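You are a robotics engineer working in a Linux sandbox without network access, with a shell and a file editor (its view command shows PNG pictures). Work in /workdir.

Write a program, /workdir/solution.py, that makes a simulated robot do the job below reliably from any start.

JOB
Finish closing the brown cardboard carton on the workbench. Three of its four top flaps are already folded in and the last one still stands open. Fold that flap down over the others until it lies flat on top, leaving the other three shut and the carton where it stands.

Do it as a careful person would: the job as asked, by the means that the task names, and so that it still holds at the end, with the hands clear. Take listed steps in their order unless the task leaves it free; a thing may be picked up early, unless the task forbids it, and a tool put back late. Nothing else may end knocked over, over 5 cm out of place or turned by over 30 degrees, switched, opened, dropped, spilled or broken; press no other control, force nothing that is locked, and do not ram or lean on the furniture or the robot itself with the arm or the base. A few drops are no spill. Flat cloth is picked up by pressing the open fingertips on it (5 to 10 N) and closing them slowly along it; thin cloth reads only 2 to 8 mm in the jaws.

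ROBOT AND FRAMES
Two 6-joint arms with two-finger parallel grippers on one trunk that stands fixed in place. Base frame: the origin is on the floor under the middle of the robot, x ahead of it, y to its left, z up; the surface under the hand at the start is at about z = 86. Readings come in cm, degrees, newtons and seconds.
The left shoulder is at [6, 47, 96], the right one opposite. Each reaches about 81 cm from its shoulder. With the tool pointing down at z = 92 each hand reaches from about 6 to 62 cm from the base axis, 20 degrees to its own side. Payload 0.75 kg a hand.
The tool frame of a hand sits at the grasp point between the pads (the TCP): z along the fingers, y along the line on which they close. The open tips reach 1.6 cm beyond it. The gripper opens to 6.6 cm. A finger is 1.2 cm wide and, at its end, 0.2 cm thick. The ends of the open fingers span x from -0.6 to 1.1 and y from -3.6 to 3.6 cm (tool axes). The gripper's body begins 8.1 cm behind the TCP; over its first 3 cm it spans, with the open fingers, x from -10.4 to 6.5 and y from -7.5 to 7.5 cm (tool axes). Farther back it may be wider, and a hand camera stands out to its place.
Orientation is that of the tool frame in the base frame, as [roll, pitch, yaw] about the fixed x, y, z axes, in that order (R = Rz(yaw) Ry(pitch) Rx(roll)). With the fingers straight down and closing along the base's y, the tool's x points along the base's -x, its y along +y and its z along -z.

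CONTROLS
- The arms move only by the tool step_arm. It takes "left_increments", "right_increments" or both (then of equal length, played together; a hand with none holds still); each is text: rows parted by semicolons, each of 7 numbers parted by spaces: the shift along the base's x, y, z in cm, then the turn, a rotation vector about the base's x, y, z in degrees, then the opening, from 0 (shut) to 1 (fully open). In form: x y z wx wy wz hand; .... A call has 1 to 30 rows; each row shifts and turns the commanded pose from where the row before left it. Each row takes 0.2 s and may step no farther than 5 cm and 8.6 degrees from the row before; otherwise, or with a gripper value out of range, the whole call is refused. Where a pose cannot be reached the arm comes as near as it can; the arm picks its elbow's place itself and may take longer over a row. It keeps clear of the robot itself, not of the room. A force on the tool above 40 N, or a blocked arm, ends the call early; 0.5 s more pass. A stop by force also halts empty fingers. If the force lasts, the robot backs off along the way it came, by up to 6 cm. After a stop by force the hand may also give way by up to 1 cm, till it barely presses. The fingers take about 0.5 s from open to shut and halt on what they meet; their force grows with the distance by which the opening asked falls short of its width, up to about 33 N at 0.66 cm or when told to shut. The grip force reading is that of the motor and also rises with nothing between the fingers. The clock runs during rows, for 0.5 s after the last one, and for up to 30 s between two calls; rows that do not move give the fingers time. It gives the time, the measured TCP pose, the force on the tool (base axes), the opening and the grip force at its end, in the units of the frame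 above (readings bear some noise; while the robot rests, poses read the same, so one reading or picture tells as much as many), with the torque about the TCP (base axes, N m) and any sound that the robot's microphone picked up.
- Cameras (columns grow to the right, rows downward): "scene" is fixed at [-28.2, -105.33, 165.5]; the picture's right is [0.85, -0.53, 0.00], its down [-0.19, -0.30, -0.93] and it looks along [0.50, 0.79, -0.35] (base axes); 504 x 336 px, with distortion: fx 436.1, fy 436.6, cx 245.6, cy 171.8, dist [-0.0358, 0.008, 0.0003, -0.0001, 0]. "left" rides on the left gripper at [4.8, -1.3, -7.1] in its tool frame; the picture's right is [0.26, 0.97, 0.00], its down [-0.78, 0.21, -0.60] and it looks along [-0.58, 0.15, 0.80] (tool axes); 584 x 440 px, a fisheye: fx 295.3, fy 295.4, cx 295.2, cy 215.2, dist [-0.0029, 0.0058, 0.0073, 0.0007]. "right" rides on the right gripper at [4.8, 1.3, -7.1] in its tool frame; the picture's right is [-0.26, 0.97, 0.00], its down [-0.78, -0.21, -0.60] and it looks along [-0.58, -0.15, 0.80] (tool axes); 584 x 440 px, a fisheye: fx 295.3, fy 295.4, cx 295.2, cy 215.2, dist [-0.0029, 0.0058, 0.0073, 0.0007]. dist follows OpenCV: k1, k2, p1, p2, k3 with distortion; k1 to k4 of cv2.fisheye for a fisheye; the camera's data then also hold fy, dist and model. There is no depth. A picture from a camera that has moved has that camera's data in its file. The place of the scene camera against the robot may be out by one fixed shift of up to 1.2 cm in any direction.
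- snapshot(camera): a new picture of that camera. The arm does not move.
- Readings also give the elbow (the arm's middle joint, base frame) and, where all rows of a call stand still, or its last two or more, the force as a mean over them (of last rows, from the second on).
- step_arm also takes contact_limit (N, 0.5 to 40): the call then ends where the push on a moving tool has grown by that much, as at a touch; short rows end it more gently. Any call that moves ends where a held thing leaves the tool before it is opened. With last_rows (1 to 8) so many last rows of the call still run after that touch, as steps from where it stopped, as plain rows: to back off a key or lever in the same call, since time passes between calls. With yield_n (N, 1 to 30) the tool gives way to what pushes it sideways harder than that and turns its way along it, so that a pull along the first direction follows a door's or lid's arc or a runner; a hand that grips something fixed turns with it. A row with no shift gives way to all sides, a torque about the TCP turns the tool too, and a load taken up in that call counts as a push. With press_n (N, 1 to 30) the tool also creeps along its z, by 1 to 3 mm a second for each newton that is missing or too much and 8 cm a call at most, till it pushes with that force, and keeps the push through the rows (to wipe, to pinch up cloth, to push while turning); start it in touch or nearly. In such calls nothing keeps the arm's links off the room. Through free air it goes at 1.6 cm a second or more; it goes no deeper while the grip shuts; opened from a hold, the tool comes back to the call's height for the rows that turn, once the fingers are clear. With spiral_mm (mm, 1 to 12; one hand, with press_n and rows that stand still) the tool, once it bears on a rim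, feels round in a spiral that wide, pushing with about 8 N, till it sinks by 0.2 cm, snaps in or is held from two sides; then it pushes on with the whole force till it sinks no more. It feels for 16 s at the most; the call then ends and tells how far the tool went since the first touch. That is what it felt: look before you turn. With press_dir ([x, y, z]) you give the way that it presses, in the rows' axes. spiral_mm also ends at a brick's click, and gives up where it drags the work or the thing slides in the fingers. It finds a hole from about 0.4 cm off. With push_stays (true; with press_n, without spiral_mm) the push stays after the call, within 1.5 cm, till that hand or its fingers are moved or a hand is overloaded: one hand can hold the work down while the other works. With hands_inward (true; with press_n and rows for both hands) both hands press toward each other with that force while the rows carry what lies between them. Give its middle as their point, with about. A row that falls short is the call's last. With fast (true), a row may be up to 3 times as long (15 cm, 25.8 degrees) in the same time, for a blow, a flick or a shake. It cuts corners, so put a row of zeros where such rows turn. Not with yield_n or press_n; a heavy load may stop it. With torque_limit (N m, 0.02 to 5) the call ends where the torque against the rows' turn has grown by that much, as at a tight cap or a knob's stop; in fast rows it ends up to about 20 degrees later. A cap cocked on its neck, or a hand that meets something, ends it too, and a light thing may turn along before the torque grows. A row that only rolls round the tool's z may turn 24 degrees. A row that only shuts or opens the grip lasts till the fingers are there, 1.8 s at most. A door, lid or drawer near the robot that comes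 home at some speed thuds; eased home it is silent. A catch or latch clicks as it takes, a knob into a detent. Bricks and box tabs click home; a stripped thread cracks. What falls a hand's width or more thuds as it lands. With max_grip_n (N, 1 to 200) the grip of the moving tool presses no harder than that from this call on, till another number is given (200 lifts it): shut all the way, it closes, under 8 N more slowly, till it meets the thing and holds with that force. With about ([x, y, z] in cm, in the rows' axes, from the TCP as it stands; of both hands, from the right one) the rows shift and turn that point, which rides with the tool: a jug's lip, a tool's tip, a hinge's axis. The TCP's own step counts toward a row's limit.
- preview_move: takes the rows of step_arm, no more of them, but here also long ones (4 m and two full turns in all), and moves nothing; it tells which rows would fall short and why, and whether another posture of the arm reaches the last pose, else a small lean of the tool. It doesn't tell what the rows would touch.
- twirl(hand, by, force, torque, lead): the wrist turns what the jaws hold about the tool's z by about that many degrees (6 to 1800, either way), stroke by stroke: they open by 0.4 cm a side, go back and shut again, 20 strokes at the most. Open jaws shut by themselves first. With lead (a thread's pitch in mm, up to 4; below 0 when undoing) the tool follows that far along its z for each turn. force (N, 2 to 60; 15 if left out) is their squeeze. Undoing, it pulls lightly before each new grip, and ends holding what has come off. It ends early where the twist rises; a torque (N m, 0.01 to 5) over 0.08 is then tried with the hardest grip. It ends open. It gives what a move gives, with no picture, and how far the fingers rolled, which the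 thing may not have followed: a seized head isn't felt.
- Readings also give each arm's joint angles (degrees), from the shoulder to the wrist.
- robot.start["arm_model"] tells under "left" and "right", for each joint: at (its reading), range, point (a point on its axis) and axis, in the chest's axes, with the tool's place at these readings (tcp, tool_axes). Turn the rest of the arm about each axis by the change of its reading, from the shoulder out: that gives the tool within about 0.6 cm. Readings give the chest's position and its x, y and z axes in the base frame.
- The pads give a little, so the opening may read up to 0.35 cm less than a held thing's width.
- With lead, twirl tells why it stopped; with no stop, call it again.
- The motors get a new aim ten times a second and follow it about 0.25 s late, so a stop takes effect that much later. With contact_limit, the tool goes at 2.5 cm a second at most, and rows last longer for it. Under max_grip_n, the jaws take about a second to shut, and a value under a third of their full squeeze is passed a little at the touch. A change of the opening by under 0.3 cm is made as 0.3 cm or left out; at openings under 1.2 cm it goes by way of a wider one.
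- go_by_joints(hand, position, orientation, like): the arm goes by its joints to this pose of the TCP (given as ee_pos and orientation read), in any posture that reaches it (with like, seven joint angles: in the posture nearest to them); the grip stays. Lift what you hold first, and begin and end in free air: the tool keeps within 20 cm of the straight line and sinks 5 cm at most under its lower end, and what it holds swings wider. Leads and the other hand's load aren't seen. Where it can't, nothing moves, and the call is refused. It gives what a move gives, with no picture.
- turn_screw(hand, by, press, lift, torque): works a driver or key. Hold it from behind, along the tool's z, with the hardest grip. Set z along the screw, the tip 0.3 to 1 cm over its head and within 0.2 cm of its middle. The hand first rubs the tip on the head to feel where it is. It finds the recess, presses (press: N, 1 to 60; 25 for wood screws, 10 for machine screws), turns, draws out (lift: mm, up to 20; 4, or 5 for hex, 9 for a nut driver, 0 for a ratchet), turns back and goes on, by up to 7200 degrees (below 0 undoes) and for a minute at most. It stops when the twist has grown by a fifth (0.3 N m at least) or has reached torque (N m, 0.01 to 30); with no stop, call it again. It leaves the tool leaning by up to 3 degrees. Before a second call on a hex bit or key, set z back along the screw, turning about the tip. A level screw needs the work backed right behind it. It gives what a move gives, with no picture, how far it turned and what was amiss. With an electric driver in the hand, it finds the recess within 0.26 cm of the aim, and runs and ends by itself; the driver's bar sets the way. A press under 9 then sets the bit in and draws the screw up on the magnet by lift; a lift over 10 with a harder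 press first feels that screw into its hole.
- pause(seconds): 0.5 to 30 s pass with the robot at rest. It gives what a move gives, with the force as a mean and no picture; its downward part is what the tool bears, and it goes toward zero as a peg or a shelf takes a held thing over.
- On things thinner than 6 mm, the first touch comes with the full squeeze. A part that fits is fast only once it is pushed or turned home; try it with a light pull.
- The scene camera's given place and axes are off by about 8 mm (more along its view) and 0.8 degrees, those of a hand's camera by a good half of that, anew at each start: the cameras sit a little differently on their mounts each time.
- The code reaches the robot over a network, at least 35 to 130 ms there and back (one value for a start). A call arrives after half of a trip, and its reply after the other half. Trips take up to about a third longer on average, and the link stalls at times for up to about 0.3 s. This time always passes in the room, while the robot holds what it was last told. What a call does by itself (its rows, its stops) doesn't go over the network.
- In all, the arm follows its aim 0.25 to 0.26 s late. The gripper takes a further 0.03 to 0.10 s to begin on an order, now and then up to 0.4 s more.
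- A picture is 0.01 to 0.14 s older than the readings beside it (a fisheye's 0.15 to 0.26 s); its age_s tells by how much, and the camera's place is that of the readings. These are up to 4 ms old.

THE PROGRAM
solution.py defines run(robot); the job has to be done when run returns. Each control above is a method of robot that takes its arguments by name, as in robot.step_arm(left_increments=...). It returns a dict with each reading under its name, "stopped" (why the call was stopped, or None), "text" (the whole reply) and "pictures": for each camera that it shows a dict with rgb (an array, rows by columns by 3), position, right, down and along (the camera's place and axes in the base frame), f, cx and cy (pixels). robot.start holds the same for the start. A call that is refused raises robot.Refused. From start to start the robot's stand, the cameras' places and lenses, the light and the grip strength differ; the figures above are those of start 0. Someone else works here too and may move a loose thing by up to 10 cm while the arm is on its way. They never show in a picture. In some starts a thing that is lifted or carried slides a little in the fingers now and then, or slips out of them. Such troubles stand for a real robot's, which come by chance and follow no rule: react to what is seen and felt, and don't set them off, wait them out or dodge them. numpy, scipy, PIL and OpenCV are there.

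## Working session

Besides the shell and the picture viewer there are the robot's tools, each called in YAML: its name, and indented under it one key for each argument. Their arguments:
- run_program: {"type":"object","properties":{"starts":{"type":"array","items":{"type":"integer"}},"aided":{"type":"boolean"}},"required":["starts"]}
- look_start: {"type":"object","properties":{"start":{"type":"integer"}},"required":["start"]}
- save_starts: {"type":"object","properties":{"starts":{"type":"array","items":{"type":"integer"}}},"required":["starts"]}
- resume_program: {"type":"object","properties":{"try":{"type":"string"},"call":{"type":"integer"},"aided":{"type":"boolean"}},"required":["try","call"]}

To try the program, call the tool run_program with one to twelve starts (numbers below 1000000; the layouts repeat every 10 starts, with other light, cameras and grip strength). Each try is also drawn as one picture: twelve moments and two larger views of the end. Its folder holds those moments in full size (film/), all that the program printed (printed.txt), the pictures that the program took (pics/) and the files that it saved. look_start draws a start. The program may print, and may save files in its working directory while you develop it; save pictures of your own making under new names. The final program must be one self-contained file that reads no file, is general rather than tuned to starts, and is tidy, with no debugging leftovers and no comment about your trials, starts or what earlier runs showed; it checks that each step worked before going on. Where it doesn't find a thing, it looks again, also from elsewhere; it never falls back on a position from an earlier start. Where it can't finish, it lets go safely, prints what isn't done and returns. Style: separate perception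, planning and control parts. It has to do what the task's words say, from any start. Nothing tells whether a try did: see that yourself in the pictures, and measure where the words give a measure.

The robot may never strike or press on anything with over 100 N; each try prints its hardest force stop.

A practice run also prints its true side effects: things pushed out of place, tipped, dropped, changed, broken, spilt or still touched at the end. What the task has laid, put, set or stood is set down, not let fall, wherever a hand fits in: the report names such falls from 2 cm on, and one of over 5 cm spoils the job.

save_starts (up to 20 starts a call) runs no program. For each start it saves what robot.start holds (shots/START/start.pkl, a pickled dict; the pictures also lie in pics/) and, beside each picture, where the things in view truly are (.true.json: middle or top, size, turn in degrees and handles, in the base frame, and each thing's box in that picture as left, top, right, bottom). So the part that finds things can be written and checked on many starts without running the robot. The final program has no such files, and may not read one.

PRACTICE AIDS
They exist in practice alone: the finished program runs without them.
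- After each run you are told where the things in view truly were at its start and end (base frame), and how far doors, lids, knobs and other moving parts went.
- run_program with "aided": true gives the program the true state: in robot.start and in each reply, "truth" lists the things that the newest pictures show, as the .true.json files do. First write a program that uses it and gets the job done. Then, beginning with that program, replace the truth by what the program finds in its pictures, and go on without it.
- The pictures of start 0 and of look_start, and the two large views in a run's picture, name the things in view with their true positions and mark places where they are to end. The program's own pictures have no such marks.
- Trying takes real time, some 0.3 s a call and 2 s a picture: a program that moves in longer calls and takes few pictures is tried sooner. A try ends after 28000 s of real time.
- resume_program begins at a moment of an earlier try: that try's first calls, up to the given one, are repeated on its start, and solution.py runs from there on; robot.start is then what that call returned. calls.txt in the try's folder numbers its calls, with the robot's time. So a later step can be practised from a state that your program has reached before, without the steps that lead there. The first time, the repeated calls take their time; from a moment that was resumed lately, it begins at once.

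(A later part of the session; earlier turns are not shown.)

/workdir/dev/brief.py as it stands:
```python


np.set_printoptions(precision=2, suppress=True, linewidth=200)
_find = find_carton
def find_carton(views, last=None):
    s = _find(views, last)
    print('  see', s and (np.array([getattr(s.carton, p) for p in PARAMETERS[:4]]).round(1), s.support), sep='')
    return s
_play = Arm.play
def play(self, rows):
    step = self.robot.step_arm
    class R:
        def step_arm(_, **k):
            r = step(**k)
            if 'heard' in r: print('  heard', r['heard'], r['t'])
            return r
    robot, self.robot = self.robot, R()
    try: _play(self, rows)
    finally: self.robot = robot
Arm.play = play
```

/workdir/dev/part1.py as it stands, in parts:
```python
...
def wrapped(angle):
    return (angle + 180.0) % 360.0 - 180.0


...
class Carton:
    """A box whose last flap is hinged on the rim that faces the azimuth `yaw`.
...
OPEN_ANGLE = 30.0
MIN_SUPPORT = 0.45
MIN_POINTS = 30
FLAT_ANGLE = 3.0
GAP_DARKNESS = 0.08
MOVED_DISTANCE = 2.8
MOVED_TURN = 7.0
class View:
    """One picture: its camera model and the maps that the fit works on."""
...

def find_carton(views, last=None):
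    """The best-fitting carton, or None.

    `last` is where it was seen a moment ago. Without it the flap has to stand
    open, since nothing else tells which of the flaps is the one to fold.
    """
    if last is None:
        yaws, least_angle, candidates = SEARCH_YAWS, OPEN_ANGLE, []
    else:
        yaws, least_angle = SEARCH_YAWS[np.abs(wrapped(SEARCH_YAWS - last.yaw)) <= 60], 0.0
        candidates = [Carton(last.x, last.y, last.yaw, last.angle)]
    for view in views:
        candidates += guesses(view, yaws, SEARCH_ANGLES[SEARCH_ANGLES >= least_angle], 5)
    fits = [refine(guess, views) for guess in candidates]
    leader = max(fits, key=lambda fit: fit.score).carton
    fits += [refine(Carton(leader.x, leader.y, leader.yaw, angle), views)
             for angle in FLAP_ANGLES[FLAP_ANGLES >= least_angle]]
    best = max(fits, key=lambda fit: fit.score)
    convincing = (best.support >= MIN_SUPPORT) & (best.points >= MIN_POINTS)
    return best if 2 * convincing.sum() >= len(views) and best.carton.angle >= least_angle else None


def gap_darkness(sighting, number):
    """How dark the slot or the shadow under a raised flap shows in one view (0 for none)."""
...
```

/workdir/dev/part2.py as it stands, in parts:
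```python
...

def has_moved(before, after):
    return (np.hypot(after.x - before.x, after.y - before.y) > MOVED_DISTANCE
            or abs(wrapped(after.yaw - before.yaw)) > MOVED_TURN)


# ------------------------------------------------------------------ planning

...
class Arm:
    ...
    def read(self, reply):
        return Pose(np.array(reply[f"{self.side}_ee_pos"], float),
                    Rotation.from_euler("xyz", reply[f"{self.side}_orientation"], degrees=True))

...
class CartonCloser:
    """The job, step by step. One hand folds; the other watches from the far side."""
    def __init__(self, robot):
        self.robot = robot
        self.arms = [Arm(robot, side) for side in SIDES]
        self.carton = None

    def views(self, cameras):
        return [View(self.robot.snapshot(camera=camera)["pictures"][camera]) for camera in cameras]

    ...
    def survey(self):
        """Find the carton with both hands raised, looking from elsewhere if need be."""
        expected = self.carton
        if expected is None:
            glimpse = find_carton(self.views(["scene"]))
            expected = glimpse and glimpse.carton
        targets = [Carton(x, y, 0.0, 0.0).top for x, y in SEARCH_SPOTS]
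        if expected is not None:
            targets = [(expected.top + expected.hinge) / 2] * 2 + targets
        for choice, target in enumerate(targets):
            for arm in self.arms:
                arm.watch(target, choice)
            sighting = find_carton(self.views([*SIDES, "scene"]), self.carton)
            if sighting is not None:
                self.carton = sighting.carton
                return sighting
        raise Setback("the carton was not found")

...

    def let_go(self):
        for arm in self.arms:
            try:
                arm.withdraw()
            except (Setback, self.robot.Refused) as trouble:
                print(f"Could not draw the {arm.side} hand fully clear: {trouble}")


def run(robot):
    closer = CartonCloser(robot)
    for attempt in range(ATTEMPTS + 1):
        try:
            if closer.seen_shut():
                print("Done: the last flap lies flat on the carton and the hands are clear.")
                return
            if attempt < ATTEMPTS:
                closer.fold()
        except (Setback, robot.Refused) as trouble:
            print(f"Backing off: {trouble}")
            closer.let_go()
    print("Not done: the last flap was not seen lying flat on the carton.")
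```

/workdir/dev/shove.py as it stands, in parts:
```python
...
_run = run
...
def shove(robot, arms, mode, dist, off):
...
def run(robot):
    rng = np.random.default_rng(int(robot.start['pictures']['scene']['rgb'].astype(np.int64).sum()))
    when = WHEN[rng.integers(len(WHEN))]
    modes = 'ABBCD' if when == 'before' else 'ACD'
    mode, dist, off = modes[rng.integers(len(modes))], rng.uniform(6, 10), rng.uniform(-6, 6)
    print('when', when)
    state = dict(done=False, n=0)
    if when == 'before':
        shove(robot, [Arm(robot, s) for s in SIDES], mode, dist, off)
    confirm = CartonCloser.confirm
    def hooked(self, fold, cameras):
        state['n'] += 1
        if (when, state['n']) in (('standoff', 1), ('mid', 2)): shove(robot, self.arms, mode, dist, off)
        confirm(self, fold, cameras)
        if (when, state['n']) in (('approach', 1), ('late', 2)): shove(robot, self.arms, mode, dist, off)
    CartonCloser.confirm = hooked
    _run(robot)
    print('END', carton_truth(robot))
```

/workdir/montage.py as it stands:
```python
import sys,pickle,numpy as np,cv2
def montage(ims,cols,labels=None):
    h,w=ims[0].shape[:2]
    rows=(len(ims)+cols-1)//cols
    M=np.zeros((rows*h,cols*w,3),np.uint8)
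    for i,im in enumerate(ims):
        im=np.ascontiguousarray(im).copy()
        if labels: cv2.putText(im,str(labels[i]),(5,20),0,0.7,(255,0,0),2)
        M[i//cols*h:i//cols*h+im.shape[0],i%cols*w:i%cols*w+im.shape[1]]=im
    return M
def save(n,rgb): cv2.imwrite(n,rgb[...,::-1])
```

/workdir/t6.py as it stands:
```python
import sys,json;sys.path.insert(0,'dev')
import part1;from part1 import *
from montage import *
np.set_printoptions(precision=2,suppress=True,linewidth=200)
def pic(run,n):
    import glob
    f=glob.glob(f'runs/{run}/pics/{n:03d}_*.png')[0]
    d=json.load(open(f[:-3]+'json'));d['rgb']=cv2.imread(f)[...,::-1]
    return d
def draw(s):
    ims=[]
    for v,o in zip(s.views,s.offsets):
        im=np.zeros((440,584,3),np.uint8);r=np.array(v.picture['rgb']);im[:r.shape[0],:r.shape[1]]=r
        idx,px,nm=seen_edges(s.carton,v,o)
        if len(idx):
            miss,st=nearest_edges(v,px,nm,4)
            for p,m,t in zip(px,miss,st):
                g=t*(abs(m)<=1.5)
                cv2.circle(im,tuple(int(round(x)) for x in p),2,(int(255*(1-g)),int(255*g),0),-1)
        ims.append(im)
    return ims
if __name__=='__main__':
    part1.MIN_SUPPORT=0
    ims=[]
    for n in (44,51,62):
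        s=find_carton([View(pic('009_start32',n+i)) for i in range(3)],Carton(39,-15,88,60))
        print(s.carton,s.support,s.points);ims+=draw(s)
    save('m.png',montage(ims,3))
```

View /workdir/m.png

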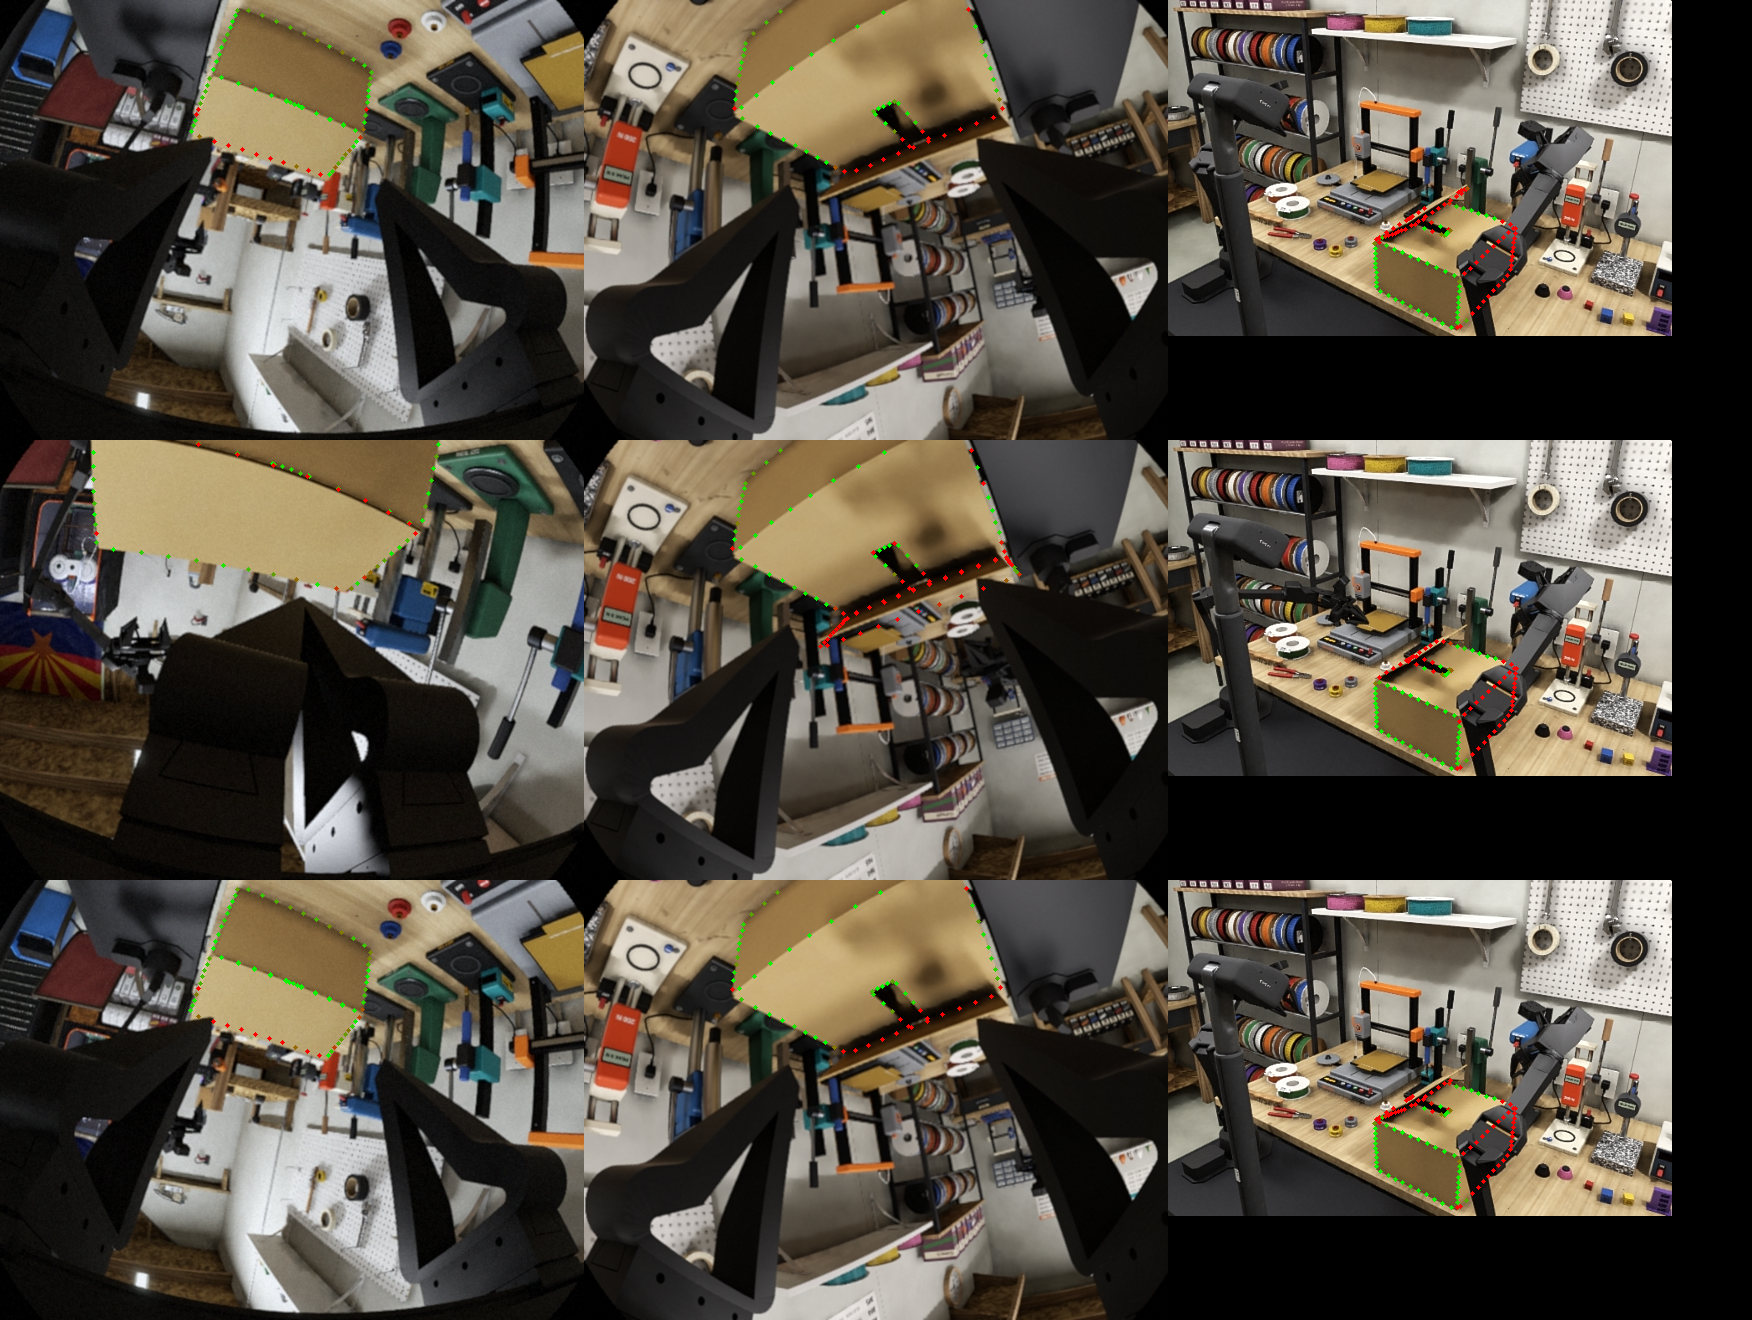

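```bash
cd /workdir && python - <<'E'
p=open('dev/part1.py').read()
p=p.replace("MIN_SUPPORT = 0.45\n","MIN_SUPPORT = 0.45\nMIN_SUPPORT_UNMOVED = 0.35\n")
p=p.replace('''    convincing = (best.support >= MIN_SUPPORT) & (best.points >= MIN_POINTS)
''','''    needed = MIN_SUPPORT if last is None or has_moved(last, best.carton) else MIN_SUPPORT_UNMOVED
    convincing = (best.support >= needed) & (best.points >= MIN_POINTS)
''')
moved='''def has_moved(before, after):
    return (np.hypot(after.x - before.x, after.y - before.y) > MOVED_DISTANCE
            or abs(wrapped(after.yaw - before.yaw)) > MOVED_TURN)


'''
p=p.replace("def find_carton(",moved+"def find_carton(")
open('dev/part1.py','w').write(p)
q=open('dev/part2.py').read()
assert moved in q
q=q.replace(moved,'')
q=q.replace('''        self.carton = None

''','''        self.carton = None
        self.setbacks = 0

''')
q=q.replace("for choice, target in enumerate(targets):","for choice, target in enumerate(targets, self.setbacks):")
q=q.replace('''    def let_go(self):
        for arm''','''    def back_off(self):
        """Draw both hands clear; the next survey then looks from somewhere else."""
        self.setbacks += 1
        for arm''')
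q=q.replace("closer.let_go()","closer.back_off()")
open('dev/part2.py','w').write(q)
s=open('dev/shove.py').read()
s=s.replace("""    _run(robot)
""","""    init = CartonCloser.__init__
    first = int(rng.integers(1, 3))
    def init2(self, robot):
        init(self, robot); self.setbacks = first
    print('first lookout', first)
    CartonCloser.__init__ = init2
    _run(robot)
""")
s=s.replace("modes = 'ABBCD' if when == 'before' else 'ACD'","modes = 'BBC' if when == 'before' else 'AC'").replace("rng.uniform(6, 10), rng.uniform(-6, 6)","rng.uniform(8, 12), rng.uniform(-8, 8)")
open('dev/shove.py','w').write(s)
E
(cat dev/part1.py dev/part2.py dev/brief.py; echo "WHEN=['before','before','standoff','approach']"; cat dev/shove.py) > solution.py; python -c "import solution"
```

```text
(no output)
```

run_program:
  starts: [32,40,42,45,48,44]
  aided: true

```text
start 32: the program ran to its end; ended at 288 s after 188 calls; force stops 0; side effects: carton was pushed out of place; picture: runs/010_start32/film.png
truly, at the start (base frame, cm): front carton flap middle [39.0, -3.4, 111.6], turned to 100.0 degrees (shut 0.0, open 255.0); back carton flap middle [39.0, -27.6, 104.2], turned to -0.0 degrees (shut 0.0, open 255.0); pliers middle [28.3, 47.7, 86.8], turned -70.0 degrees; right carton flap middle [29.4, -20.0, 104.2], turned to -0.0 degrees (shut 0.0, open 255.0); purple idler wheel bearing middle [30.0, 33.0, 88.6], slid to 0.0 (shut 0.0, open 0.7); idler wheel middle [30.0, 33.0, 87.1], turned -180.0 degrees; printed spacer middle [30.0, -62.0, 86.9], turned -180.0 degrees; wire brush middle [29.0, 68.0, 88.0], turned -80.0 degrees; sample spool middle [42.5, 62.0, 88.1], turned -70.0 degrees; left carton flap middle [48.6, -20.0, 104.2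], turned to -0.0 degrees (shut 0.0, open 255.0); yellow idler wheel bearing middle [30.0, 25.0, 88.6], slid to 0.0 (shut 0.0, open 0.7); mini printer home button middle [54.2, 44.1, 90.5], slid to -0.0 (shut 0.0, open 0.3); black damper foot rubber cap middle [52.0, -43.0, 88.6], slid to -0.0 (shut 0.0, open 0.7); mini printer load button middle [54.2, 40.7, 90.5], slid to -0.0 (shut 0.0, open 0.3); grey idler wheel bearing middle [38.0, 25.0, 88.6], slid to 0.0 (shut 0.0, open 0.7); idler wheel middle [30.0, 25.0, 87.1], turned -180.0 degrees
truly, at the end (base frame, cm): front carton flap middle [39.6, -19.0, 104.2], turned to -0.0 degrees (shut 0.0, open 255.0); back carton flap middle [37.9, -34.1, 104.2], turned to -0.0 degrees (shut 0.0, open 255.0); right carton flap middle [29.2, -25.4, 104.2], turned to -0.0 degrees (shut 0.0, open 255.0); left carton flap middle [48.3, -27.6, 104.2], turned to -0.0 degrees (shut 0.0, open 255.0); open carton middle [38.8, -26.5, 95.0], turned 173.0 degrees; bench drill power switch middle [68.8, -23.5, 119.6], turned to -0.0 degrees (shut 0.0, open 50.0); purple idler wheel bearing middle [30.0, 33.0, 88.6], slid to 0.0 (shut 0.0, open 0.7); yellow idler wheel bearing middle [30.0, 25.0, 88.6], slid to 0.0 (shut 0.0, open 0.7); grey idler wheel bearing middle [38.0, 25.0, 88.6], slid to 0.0 (shut 0.0, open 0.7); idler wheel middle [30.0, 33.0, 87.1], turned -180.0 degrees; idler wheel middle [30.0, 25.0, 87.1], turned -180.0 degrees; idler wheel middle [38.0, 25.0, 87.1], turned -180.0 degrees; mini printer power switch middle [54.8, 29.8, 91.3], turned to 50.0 degrees (shut 0.0, open 50.0); mini printer stop button middle [54.2, 33.9, 90.5], slid to -0.0 (shut 0.0, open 0.3); mini printer print button middle [54.2, 37.3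, 90.5], slid to -0.0 (shut 0.0, open 0.3)
truly, parts that move: front carton flap turns from 0 (shut) to 255 (open) degrees: 100 at the start, -0 to 100 on the way, -0 at the end; back carton flap turns from 0 (shut) to 255 (open) degrees: -0 at the start, -0 to -0 on the way, -0 at the end; right carton flap turns from 0 (shut) to 255 (open) degrees: -0 at the start, -0 to -0 on the way, -0 at the end; purple idler wheel bearing slides from 0 (shut) to 7 (open) mm: 0 at the start, 0 to 0 on the way, 0 at the end; left carton flap turns from 0 (shut) to 255 (open) degrees: -0 at the start, -0 to -0 on the way, -0 at the end; yellow idler wheel bearing slides from 0 (shut) to 7 (open) mm: 0 at the start, 0 to 0 on the way, 0 at the end; mini printer home button slides from 0 (shut) to 3 (open) mm: -0 at the start, -0 to -0 on the way, -0 at the end; black damper foot rubber cap slides from 0 (shut) to 7 (open) mm: -0 at the start, -0 to -0 on the way, -0 at the end
when before
SHOVED B 8.3 4.6 (array([ 38.83, -26.45]), np.float64(83.7), 100.0)
first lookout 1
  see(array([ 38.8, -27.2,  85.2,  99.4]), array([0.52]))
  see(array([ 39.1, -27.2,  82.6,  99.8]), array([0.58, 0.61, 0.52]))
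  see(array([ 39.2, -27.2,  82.3, 101.5]), array([0.53, 0.6 , 0.52]))
  see(array([ 38.7, -26.3,  82.8,  60.3]), array([0.49, 0.46]))
  heard thud 68.5
  see(array([ 38.6, -26.9,  82.7,   0. ]), array([0.65, 0.64, 0.5 ]))
  see(array([ 38.7, -27.3,  82.7,   0. ]), array([0.62, 0.63, 0.48]))
  see(array([ 38.7, -26.7,  82.8,   0. ]), array([0.66, 0.48]))
  see(array([ 38.7, -27. ,  82.8,   0. ]), array([0.64, 0.65, 0.5 ]))
  see(array([ 38.7, -27.3,  82.7,   0. ]), array([0.61, 0.64, 0.48]))
  see(array([ 38.6, -26.6,  82.8,   0. ]), array([0.68, 0.47]))
  see(array([ 38.6, -26.9,  82.8,   0. ]), array([0.65, 0.66, 0.5 ]))
  see(array([ 38.7, -27.2,  82.7,   0. ]), array([0.65, 0.65, 0.48]))
  see(array([ 38.7, -26.7,  82.8,   0. ]), array([0.67, 0.47]))
  see(array([ 38.7, -26.9,  82.8,   0. ]), array([0.64, 0.66, 0.5 ]))
  see(array([ 38.7, -27.3,  82.7,   0. ]), array([0.62, 0.63, 0.47]))
  see(array([ 38.7, -26.6,  82.8,   0. ]), array([0.67, 0.47]))
  see(array([ 38.7, -26.9,  82.7,   0. ]), array([0.65, 0.66, 0.5 ]))
Not done: the last flap was not seen lying flat on the carton.
END (array([ 38.83, -26.45]), np.float64(83.7), -0.0)

start 40: the program ran to its end; ended at 82 s after 50 calls; force stops 0; side effects: carton was pushed out of place; picture: runs/010_start40/film.png
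truly, at the start (base frame, cm): front carton flap middle [39.0, 1.6, 111.6], turned to 100.0 degrees (shut 0.0, open 255.0); back carton flap middle [39.0, -22.6, 104.2], turned to -0.0 degrees (shut 0.0, open 255.0); purple idler wheel bearing middle [30.0, 38.0, 88.6], slid to 0.0 (shut 0.0, open 0.7); pliers middle [28.3, 52.7, 86.8], turned -70.0 degrees; idler wheel middle [30.0, 38.0, 87.1], turned -180.0 degrees; printed spacer middle [30.0, -57.0, 86.9], turned -180.0 degrees; yellow idler wheel bearing middle [30.0, 30.0, 88.6], slid to 0.0 (shut 0.0, open 0.7); grey idler wheel bearing middle [38.0, 30.0, 88.6], slid to 0.0 (shut 0.0, open 0.7); idler wheel middle [30.0, 30.0, 87.1], turned -180.0 degrees; printed spacer middle [30.0, -65.0, 86.9], turned -180.0 degrees; right carton flap middle [29.4, -15.0, 104.2], turned to -0.0 degrees (shut 0.0, open 255.0); idler wheel middle [38.0, 30.0, 87.1], turned -180.0 degrees; mini printer load button middle [54.2, 45.7, 90.5], slid to -0.0 (shut 0.0, open 0.3); printed spacer middle [38.0, -65.0, 86.9], turned 180.0 degrees; mini printer home button middle [54.2, 49.1, 90.5], slid to -0.0 (shut 0.0, open 0.3); mini printer print button middle [54.2, 42.3, 90.5], slid to -0.0 (shut 0.0, open 0.3)
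truly, at the end (base frame, cm): front carton flap middle [39.1, -16.0, 104.2], turned to -0.0 degrees (shut 0.0, open 255.0); right carton flap middle [29.3, -23.4, 104.2], turned to -0.0 degrees (shut 0.0, open 255.0); back carton flap middle [38.7, -31.2, 104.2], turned to -0.0 degrees (shut 0.0, open 255.0); left carton flap middle [48.5, -23.9, 104.2], turned to -0.0 degrees (shut 0.0, open 255.0); open carton middle [38.9, -23.6, 95.0], turned 178.0 degrees; yellow idler wheel bearing middle [30.0, 30.0, 88.6], slid to 0.0 (shut 0.0, open 0.7); purple idler wheel bearing middle [30.0, 38.0, 88.6], slid to 0.0 (shut 0.0, open 0.7); idler wheel middle [30.0, 30.0, 87.1], turned -180.0 degrees; grey idler wheel bearing middle [38.0, 30.0, 88.6], slid to 0.0 (shut 0.0, open 0.7); idler wheel middle [30.0, 38.0, 87.1], turned -180.0 degrees; idler wheel middle [38.0, 30.0, 87.1], turned -180.0 degrees; bench drill power switch middle [68.8, -18.5, 119.6], turned to -0.0 degrees (shut 0.0, open 50.0)
truly, parts that move: front carton flap turns from 0 (shut) to 255 (open) degrees: 100 at the start, -0 to 100 on the way, -0 at the end; back carton flap turns from 0 (shut) to 255 (open) degrees: -0 at the start, -0 to -0 on the way, -0 at the end; purple idler wheel bearing slides from 0 (shut) to 7 (open) mm: 0 at the start, 0 to 0 on the way, 0 at the end; yellow idler wheel bearing slides from 0 (shut) to 7 (open) mm: 0 at the start, 0 to 0 on the way, 0 at the end; grey idler wheel bearing slides from 0 (shut) to 7 (open) mm: 0 at the start, 0 to 0 on the way, 0 at the end; right carton flap turns from 0 (shut) to 255 (open) degrees: -0 at the start, -0 to -0 on the way, -0 at the end; mini printer load button slides from 0 (shut) to 3 (open) mm: -0 at the start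, -0 to -0 on the way, -0 at the end; mini printer home button slides from 0 (shut) to 3 (open) mm: -0 at the start, -0 to -0 on the way, -0 at the end
when before
SHOVED B 10.3 -1.0 (array([ 38.94, -23.6 ]), np.float64(88.3), 100.0)
first lookout 2
  see(array([ 37.2, -24.7,  87.4, 100.7]), array([0.8]))
  see(array([ 38.5, -24.3,  86.8,  98.2]), array([0.69, 0.53, 0.79]))
  see(array([ 38.4, -24. ,  86.7,  98.7]), array([0.56, 0.61, 0.79]))
  see(array([ 38.2, -24.3,  87.7,  64.9]), array([0.57, 0.65]))
  heard thud 65.3
  see(array([ 38.3, -24.1,  87.5,   1. ]), array([0.72, 0.53, 0.69]))
Done: the last flap lies flat on the carton and the hands are clear.
END (array([ 38.94, -23.6 ]), np.float64(88.3), -0.0)

start 42: the program ran to its end; ended at 104 s after 67 calls; force stops 0; side effects: carton was pushed out of place; picture: runs/010_start42/film.png
truly, at the start (base frame, cm): front carton flap middle [39.0, -3.4, 111.6], turned to 100.0 degrees (shut 0.0, open 255.0); back carton flap middle [39.0, -27.6, 104.2], turned to -0.0 degrees (shut 0.0, open 255.0); pliers middle [28.3, 47.7, 86.8], turned -70.0 degrees; right carton flap middle [29.4, -20.0, 104.2], turned to -0.0 degrees (shut 0.0, open 255.0); purple idler wheel bearing middle [30.0, 33.0, 88.6], slid to 0.0 (shut 0.0, open 0.7); idler wheel middle [30.0, 33.0, 87.1], turned -180.0 degrees; printed spacer middle [30.0, -62.0, 86.9], turned -180.0 degrees; wire brush middle [29.0, 68.0, 88.0], turned -80.0 degrees; sample spool middle [42.5, 62.0, 88.1], turned -70.0 degrees; left carton flap middle [48.6, -20.0, 104.2], turned to -0.0 degrees (shut 0.0, open 255.0); yellow idler wheel bearing middle [30.0, 25.0, 88.6], slid to 0.0 (shut 0.0, open 0.7); mini printer home button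 middle [54.2, 44.1, 90.5], slid to -0.0 (shut 0.0, open 0.3); black damper foot rubber cap middle [52.0, -43.0, 88.6], slid to -0.0 (shut 0.0, open 0.7); mini printer load button middle [54.2, 40.7, 90.5], slid to -0.0 (shut 0.0, open 0.3); grey idler wheel bearing middle [38.0, 25.0, 88.6], slid to 0.0 (shut 0.0, open 0.7); idler wheel middle [30.0, 25.0, 87.1], turned -180.0 degrees
truly, at the end (base frame, cm): front carton flap middle [46.8, -11.1, 104.2], turned to -0.0 degrees (shut 0.0, open 255.0); right carton flap middle [37.9, -19.4, 104.2], turned to -0.0 degrees (shut 0.0, open 255.0); back carton flap middle [48.0, -26.3, 104.2], turned to -0.0 degrees (shut 0.0, open 255.0); purple idler wheel bearing middle [30.0, 33.0, 88.6], slid to 0.0 (shut 0.0, open 0.7); idler wheel middle [30.0, 33.0, 87.1], turned -180.0 degrees; pliers middle [28.3, 47.7, 86.8], turned -70.0 degrees; yellow idler wheel bearing middle [30.0, 25.0, 88.6], slid to 0.0 (shut 0.0, open 0.7)
truly, parts that move: front carton flap turns from 0 (shut) to 255 (open) degrees: 100 at the start, -0 to 100 on the way, -0 at the end; back carton flap turns from 0 (shut) to 255 (open) degrees: -0 at the start, -0 to -0 on the way, -0 at the end; right carton flap turns from 0 (shut) to 255 (open) degrees: -0 at the start, -0 to -0 on the way, -0 at the end; purple idler wheel bearing slides from 0 (shut) to 7 (open) mm: 0 at the start, 0 to 0 on the way, 0 at the end; left carton flap turns from 0 (shut) to 255 (open) degrees: -0 at the start, -0 to -0 on the way, -0 at the end; yellow idler wheel bearing slides from 0 (shut) to 7 (open) mm: 0 at the start, 0 to 0 on the way, 0 at the end; mini printer home button slides from 0 (shut) to 3 (open) mm: -0 at the start, -0 to -0 on the way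, -0 at the end; black damper foot rubber cap slides from 0 (shut) to 7 (open) mm: -0 at the start, -0 to -0 on the way, -0 at the end
when standoff
first lookout 2
  see(array([ 40.5, -17.8,  89.5, 107.1]), array([0.78]))
  see(array([ 40. , -19.7,  89.6, 102.7]), array([0.6 , 0.67, 0.74]))
SHOVED C 9.2 3.1 (array([ 47.42, -18.7 ]), np.float64(94.6), 100.0)
  see(array([ 48. , -18.4,  93.5, 101.1]), array([0.59, 0.7 , 0.78]))
Backing off: the carton has moved
  see(array([ 48. , -18.8,  93.8,  99.5]), array([0.58, 0.71, 0.77]))
  see(array([ 48.2, -18.7,  93.7, 100.4]), array([0.59, 0.7 , 0.78]))
  see(array([ 47.8, -18.6,  94.1,  63.1]), array([0.73, 0.63]))
  heard thud 84.9
  see(array([ 47.5, -18.7,  94.6,   0. ]), array([0.63, 0.71, 0.67]))
Done: the last flap lies flat on the carton and the hands are clear.
END (array([ 47.42, -18.7 ]), np.float64(94.6), -0.0)

start 45: the program ran to its end; ended at 88 s after 62 calls; force stops 0; side effects: carton was pushed out of place; picture: runs/010_start45/film.png
truly, at the start (base frame, cm): front carton flap middle [39.0, -3.4, 111.6], turned to 100.0 degrees (shut 0.0, open 255.0); back carton flap middle [39.0, -27.6, 104.2], turned to -0.0 degrees (shut 0.0, open 255.0); right carton flap middle [29.4, -20.0, 104.2], turned to -0.0 degrees (shut 0.0, open 255.0); pliers middle [28.3, 47.7, 86.8], turned -70.0 degrees; purple idler wheel bearing middle [30.0, 33.0, 88.6], slid to 0.0 (shut 0.0, open 0.7); idler wheel middle [30.0, 33.0, 87.1], turned -180.0 degrees; printed spacer middle [30.0, -62.0, 86.9], turned -180.0 degrees; wire brush middle [29.0, 68.0, 88.0], turned -80.0 degrees; sample spool middle [42.5, 62.0, 88.1], turned -70.0 degrees; left carton flap middle [48.6, -20.0, 104.2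], turned to -0.0 degrees (shut 0.0, open 255.0); yellow idler wheel bearing middle [30.0, 25.0, 88.6], slid to 0.0 (shut 0.0, open 0.7); mini printer home button middle [54.2, 44.1, 90.5], slid to -0.0 (shut 0.0, open 0.3); black damper foot rubber cap middle [52.0, -43.0, 88.6], slid to -0.0 (shut 0.0, open 0.7); mini printer load button middle [54.2, 40.7, 90.5], slid to -0.0 (shut 0.0, open 0.3); grey idler wheel bearing middle [38.0, 25.0, 88.6], slid to 0.0 (shut 0.0, open 0.7); idler wheel middle [30.0, 25.0, 87.1], turned -180.0 degrees
truly, at the end (base frame, cm): front carton flap middle [38.2, -22.6, 104.2], turned to -0.0 degrees (shut 0.0, open 255.0); right carton flap middle [30.0, -31.7, 104.2], turned to -0.0 degrees (shut 0.0, open 255.0); back carton flap middle [40.7, -37.6, 104.2], turned to -0.0 degrees (shut 0.0, open 255.0); left carton flap middle [49.0, -28.5, 104.2], turned to -0.0 degrees (shut 0.0, open 255.0); open carton middle [39.5, -30.1, 95.0], turned -170.0 degrees; purple idler wheel bearing middle [30.0, 33.0, 88.6], slid to 0.0 (shut 0.0, open 0.7); yellow idler wheel bearing middle [30.0, 25.0, 88.6], slid to 0.0 (shut 0.0, open 0.7); idler wheel middle [30.0, 33.0, 87.1], turned -180.0 degrees; idler wheel middle [30.0, 25.0, 87.1], turned -180.0 degrees; grey idler wheel bearing middle [38.0, 25.0, 88.6], slid to 0.0 (shut 0.0, open 0.7); idler wheel middle [38.0, 25.0, 87.1], turned -180.0 degrees; pliers middle [28.3, 47.7, 86.8], turned -70.0 degrees; bench drill power switch middle [68.8, -23.5, 119.6], turned to -0.0 degrees (shut 0.0, open 50.0); mini printer power switch middle [54.8, 29.8, 91.3], turned to 50.0 degrees (shut 0.0, open 50.0); mini printer stop button middle [54.2, 33.9, 90.5], slid to -0.0 (shut 0.0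, open 0.3)
truly, parts that move: front carton flap turns from 0 (shut) to 255 (open) degrees: 100 at the start, -0 to 100 on the way, -0 at the end; back carton flap turns from 0 (shut) to 255 (open) degrees: -0 at the start, -0 to -0 on the way, -0 at the end; right carton flap turns from 0 (shut) to 255 (open) degrees: -0 at the start, -0 to -0 on the way, -0 at the end; purple idler wheel bearing slides from 0 (shut) to 7 (open) mm: 0 at the start, 0 to 0 on the way, 0 at the end; left carton flap turns from 0 (shut) to 255 (open) degrees: -0 at the start, -0 to -0 on the way, -0 at the end; yellow idler wheel bearing slides from 0 (shut) to 7 (open) mm: 0 at the start, 0 to 0 on the way, 0 at the end; mini printer home button slides from 0 (shut) to 3 (open) mm: -0 at the start, -0 to -0 on the way, -0 at the end; black damper foot rubber cap slides from 0 (shut) to 7 (open) mm: -0 at the start, -0 to -0 on the way, -0 at the end
when before
SHOVED B 11.2 -5.5 (array([ 39.58, -30.15]), np.float64(99.7), 100.0)
first lookout 1
  see(array([ 38.9, -30.1,  99.2, 109.7]), array([0.79]))
  see(array([ 39.7, -31.1,  98.6, 100.7]), array([0.61, 0.67, 0.71]))
  see(array([ 39.6, -30.6,  98.5, 102.8]), array([0.56, 0.7 , 0.71]))
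  see(array([ 39.5, -31.8,  99.1,  53.1]), array([0.65, 0.52]))
  heard thud 63.1
  see(array([ 39.7, -31.6,  99.4,   0. ]), array([0.4 , 0.59, 0.66]))
Backing off: the flap is out of reach
  see(array([ 39.7, -31.4,  99.5,   0. ]), array([0.61, 0.55, 0.63]))
Done: the last flap lies flat on the carton and the hands are clear.
END (array([ 39.58, -30.15]), np.float64(99.7), -0.0)

start 48: the program ran to its end; ended at 264 s after 173 calls; force stops 0; side effects: carton was pushed out of place; picture: runs/010_start48/film.png
truly, at the start (base frame, cm): front carton flap middle [39.0, -3.4, 111.6], turned to 100.0 degrees (shut 0.0, open 255.0); back carton flap middle [39.0, -27.6, 104.2], turned to -0.0 degrees (shut 0.0, open 255.0); pliers middle [28.3, 47.7, 86.8], turned -70.0 degrees; right carton flap middle [29.4, -20.0, 104.2], turned to -0.0 degrees (shut 0.0, open 255.0); purple idler wheel bearing middle [30.0, 33.0, 88.6], slid to 0.0 (shut 0.0, open 0.7); idler wheel middle [30.0, 33.0, 87.1], turned -180.0 degrees; printed spacer middle [30.0, -62.0, 86.9], turned -180.0 degrees; wire brush middle [29.0, 68.0, 88.0], turned -80.0 degrees; sample spool middle [42.5, 62.0, 88.1], turned -70.0 degrees; left carton flap middle [48.6, -20.0, 104.2], turned to -0.0 degrees (shut 0.0, open 255.0); mini printer home button middle [54.2, 44.1, 90.5], slid to -0.0 (shut 0.0, open 0.3); yellow idler wheel bearing middle [30.0, 25.0, 88.6], slid to 0.0 (shut 0.0, open 0.7); black damper foot rubber cap middle [52.0, -43.0, 88.6], slid to -0.0 (shut 0.0, open 0.7); mini printer load button middle [54.2, 40.7, 90.5], slid to -0.0 (shut 0.0, open 0.3); grey idler wheel bearing middle [38.0, 25.0, 88.6], slid to 0.0 (shut 0.0, open 0.7); idler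 wheel middle [30.0, 25.0, 87.1], turned -180.0 degrees
truly, at the end (base frame, cm): front carton flap middle [39.4, -21.3, 104.2], turned to -0.0 degrees (shut 0.0, open 255.0); back carton flap middle [37.9, -36.4, 104.2], turned to -0.0 degrees (shut 0.0, open 255.0); right carton flap middle [29.1, -27.9, 104.2], turned to -0.0 degrees (shut 0.0, open 255.0); left carton flap middle [48.2, -29.8, 104.2], turned to -0.0 degrees (shut 0.0, open 255.0); open carton middle [38.7, -28.8, 95.0], turned 174.0 degrees; bench drill power switch middle [68.8, -23.5, 119.6], turned to -0.0 degrees (shut 0.0, open 50.0); purple idler wheel bearing middle [30.0, 33.0, 88.6], slid to 0.0 (shut 0.0, open 0.7); yellow idler wheel bearing middle [30.0, 25.0, 88.6], slid to 0.0 (shut 0.0, open 0.7); grey idler wheel bearing middle [38.0, 25.0, 88.6], slid to 0.0 (shut 0.0, open 0.7); idler wheel middle [30.0, 33.0, 87.1], turned -180.0 degrees; idler wheel middle [30.0, 25.0, 87.1], turned -180.0 degrees; idler wheel middle [38.0, 25.0, 87.1], turned -180.0 degrees; mini printer power switch middle [54.8, 29.8, 91.3], turned to 50.0 degrees (shut 0.0, open 50.0); mini printer stop button middle [54.2, 33.9, 90.5], slid to -0.0 (shut 0.0, open 0.3); mini printer print button middle [54.2, 37.3, 90.5], slid to -0.0 (shut 0.0, open 0.3); pliers middle [28.3, 47.7, 86.8], turned -70.0 degrees
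truly, parts that move: front carton flap turns from 0 (shut) to 255 (open) degrees: 100 at the start, -0 to 100 on the way, -0 at the end; back carton flap turns from 0 (shut) to 255 (open) degrees: -0 at the start, -0 to -0 on the way, -0 at the end; right carton flap turns from 0 (shut) to 255 (open) degrees: -0 at the start, -0 to -0 on the way, -0 at the end; purple idler wheel bearing slides from 0 (shut) to 7 (open) mm: 0 at the start, 0 to 0 on the way, 0 at the end; left carton flap turns from 0 (shut) to 255 (open) degrees: -0 at the start, -0 to -0 on the way, -0 at the end; mini printer home button slides from 0 (shut) to 3 (open) mm: -0 at the start, -0 to -0 on the way, -0 at the end; yellow idler wheel bearing slides from 0 (shut) to 7 (open) mm: 0 at the start, 0 to 0 on the way, 0 at the end; black damper foot rubber cap slides from 0 (shut) to 7 (open) mm: -0 at the start, -0 to -0 on the way, -0 at the end
when before
SHOVED B 9.8 2.4 (array([ 38.68, -28.75]), np.float64(84.2), 100.0)
first lookout 1
  see(array([ 40.3, -28.7,  84.1, 103.1]), array([0.65]))
  see(array([ 38.6, -29.9,  83.5,  99.2]), array([0.56, 0.6 , 0.66]))
  see(array([ 39.2, -29.7,  83.5, 101.1]), array([0.56, 0.59, 0.66]))
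  see(array([ 38.5, -29.4,  83.8,  52.9]), array([0.68, 0.52]))
  see(array([ 38.3, -29.5,  82.7,   0. ]), array([0.67, 0.63, 0.59]))
  see(array([ 38.7, -29.5,  83. ,   0. ]), array([0.66, 0.64, 0.57]))
  see(array([ 38.5, -29.6,  83.2,   0. ]), array([0.66, 0.55]))
  see(array([ 38.4, -29.5,  82.8,   0. ]), array([0.68, 0.63, 0.59]))
  see(array([ 38.7, -29.4,  82.9,   0.3]), array([0.7 , 0.64, 0.57]))
  see(array([ 38.5, -29.7,  83.1,   0. ]), array([0.65, 0.55]))
  see(array([ 38.4, -29.5,  82.8,   0. ]), array([0.68, 0.62, 0.59]))
  see(array([ 38.7, -29.5,  83. ,   0. ]), array([0.66, 0.64, 0.58]))
  see(array([ 38.5, -29.7,  83.2,   0. ]), array([0.66, 0.56]))
  see(array([ 38.3, -29.5,  82.7,   0. ]), array([0.67, 0.64, 0.59]))
  see(array([ 38.7, -29.4,  82.9,   0. ]), array([0.64, 0.64, 0.57]))
  see(array([ 38.7, -29.6,  83.1,   0. ]), array([0.65, 0.55]))
  see(array([ 38.4, -29.5,  82.7,   0. ]), array([0.67, 0.64, 0.59]))
Not done: the last flap was not seen lying flat on the carton.
END (array([ 38.68, -28.9 ]), np.float64(84.3), -0.0)

start 44: the program ran to its end; ended at 80 s after 49 calls; force stops 0; side effects: carton was pushed out of place; picture: runs/010_start44/film.png
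truly, at the start (base frame, cm): front carton flap middle [44.0, 1.6, 111.6], turned to 100.0 degrees (shut 0.0, open 255.0); purple idler wheel bearing middle [35.0, 38.0, 88.6], slid to 0.0 (shut 0.0, open 0.7); pliers middle [33.3, 52.7, 86.8], turned -70.0 degrees; back carton flap middle [44.0, -22.6, 104.2], turned to -0.0 degrees (shut 0.0, open 255.0); idler wheel middle [35.0, 38.0, 87.1], turned -180.0 degrees; printed spacer middle [35.0, -57.0, 86.9], turned -180.0 degrees; yellow idler wheel bearing middle [35.0, 30.0, 88.6], slid to 0.0 (shut 0.0, open 0.7); idler wheel middle [35.0, 30.0, 87.1], turned -180.0 degrees; right carton flap middle [34.4, -15.0, 104.2], turned to -0.0 degrees (shut 0.0, open 255.0); printed spacer middle [35.0, -65.0, 86.9], turned -180.0 degrees; idler wheel middle [43.0, 30.0, 87.1], turned -180.0 degrees; wire brush middle [34.0, 73.0, 88.0], turned -80.0 degrees; printed spacer middle [43.0, -65.0, 86.9], turned 180.0 degrees; sample spool middle [47.5, 67.0, 88.1], turned -70.0 degrees; mini printer load button middle [59.2, 45.7, 90.5], slid to -0.0 (shut 0.0, open 0.3); mini printer home button middle [59.2, 49.1, 90.5], slid to -0.0 (shut 0.0, open 0.3)
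truly, at the end (base frame, cm): front carton flap middle [44.8, -14.5, 104.2], turned to -0.0 degrees (shut 0.0, open 255.0); back carton flap middle [42.0, -29.4, 104.2], turned to -0.0 degrees (shut 0.0, open 255.0); right carton flap middle [34.0, -20.2, 104.2], turned to -0.0 degrees (shut 0.0, open 255.0); left carton flap middle [52.9, -23.7, 104.2], turned to -0.0 degrees (shut 0.0, open 255.0); purple idler wheel bearing middle [35.0, 38.0, 88.6], slid to 0.0 (shut 0.0, open 0.7); yellow idler wheel bearing middle [35.0, 30.0, 88.6], slid to 0.0 (shut 0.0, open 0.7); open carton middle [43.4, -21.9, 95.0], turned 169.0 degrees; grey idler wheel bearing middle [43.0, 30.0, 88.6], slid to 0.0 (shut 0.0, open 0.7); idler wheel middle [35.0, 38.0, 87.1], turned -180.0 degrees; idler wheel middle [35.0, 30.0, 87.1], turned -180.0 degrees; idler wheel middle [43.0, 30.0, 87.1], turned -180.0 degrees
truly, parts that move: front carton flap turns from 0 (shut) to 255 (open) degrees: 100 at the start, -0 to 100 on the way, -0 at the end; purple idler wheel bearing slides from 0 (shut) to 7 (open) mm: 0 at the start, 0 to 0 on the way, 0 at the end; back carton flap turns from 0 (shut) to 255 (open) degrees: -0 at the start, -0 to -0 on the way, -0 at the end; yellow idler wheel bearing slides from 0 (shut) to 7 (open) mm: 0 at the start, 0 to 0 on the way, 0 at the end; right carton flap turns from 0 (shut) to 255 (open) degrees: -0 at the start, -0 to -0 on the way, -0 at the end; mini printer load button slides from 0 (shut) to 3 (open) mm: -0 at the start, -0 to -0 on the way, -0 at the end; mini printer home button slides from 0 (shut) to 3 (open) mm: -0 at the start, -0 to -0 on the way, -0 at the end; left carton flap turns from 0 (shut) to 255 (open) degrees: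 -0 at the start, -0 to -0 on the way, -0 at the end
when before
SHOVED B 9.6 7.8 (array([ 43.56, -21.9 ]), np.float64(79.6), 100.0)
first lookout 1
  see(array([ 43.8, -22.3,  78.8, 104. ]), array([0.78]))
  see(array([ 43.7, -22.5,  78.7,  98.3]), array([0.6 , 0.56, 0.77]))
  see(array([ 43.7, -22.3,  78.9,  99.5]), array([0.53, 0.61, 0.77]))
  see(array([ 43.3, -22.3,  79.4,  64. ]), array([0.58, 0.71]))
  heard thud 63.4
  see(array([ 43.4, -22.2,  79.5,   0.3]), array([0.5 , 0.54, 0.76]))
Done: the last flap lies flat on the carton and the hands are clear.
END (array([ 43.56, -21.9 ]), np.float64(79.6), -0.0)
```

```bash
cd /workdir && cat > t7.py <<'E'
from t6 import *
import glob,os
part1.MIN_SUPPORT=0
ims=[]
for run,last in (('010_start32',Carton(38.8,-26.5,83.7,0)),('010_start48',Carton(38.7,-28.8,84,0)),('010_start45',Carton(39.6,-30,99.7,0))):
    ns=sorted(int(os.path.basename(f)[:3]) for f in glob.glob(f'runs/{run}/pics/*_left.png'))
    for n in ns[-1:] if run!='010_start45' else ns[-2:]:
        s=find_carton([View(pic(run,n+i)) for i in range(3)],last)
        print(run,n,s.support,s.points,[gap_darkness(s,i) for i in range(3)],s.views[1].position,s.views[1].axes[2]);ims+=draw(s)[:2]
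save('m.png',montage(ims,2))
E
python t7.py
```

```text
010_start32 212 [0.65 0.66 0.5 ] [110  59 139] [np.float32(0.014065552), inf, np.float32(1.7697939)] [ 27.9  -39.62 133.86] [ 0.51  0.66 -0.56]
010_start48 196 [0.67 0.64 0.59] [110  55  85] [np.float32(0.034804635), inf, np.float32(0.021982864)] [ 27.64 -39.06 133.77] [ 0.56  0.61 -0.56]
010_start45 58 [0.4  0.6  0.66] [110  47  48] [np.float32(0.027165795), inf, inf] [ 27.84 -39.04 133.59] [ 0.56  0.6  -0.57]
010_start45 71 [0.61 0.55 0.63] [110  53  48] [np.float32(0.0030293465), np.float32(0.020838356), inf] [ 19.71 -33.16 130.78] [ 0.78  0.25 -0.57]
```

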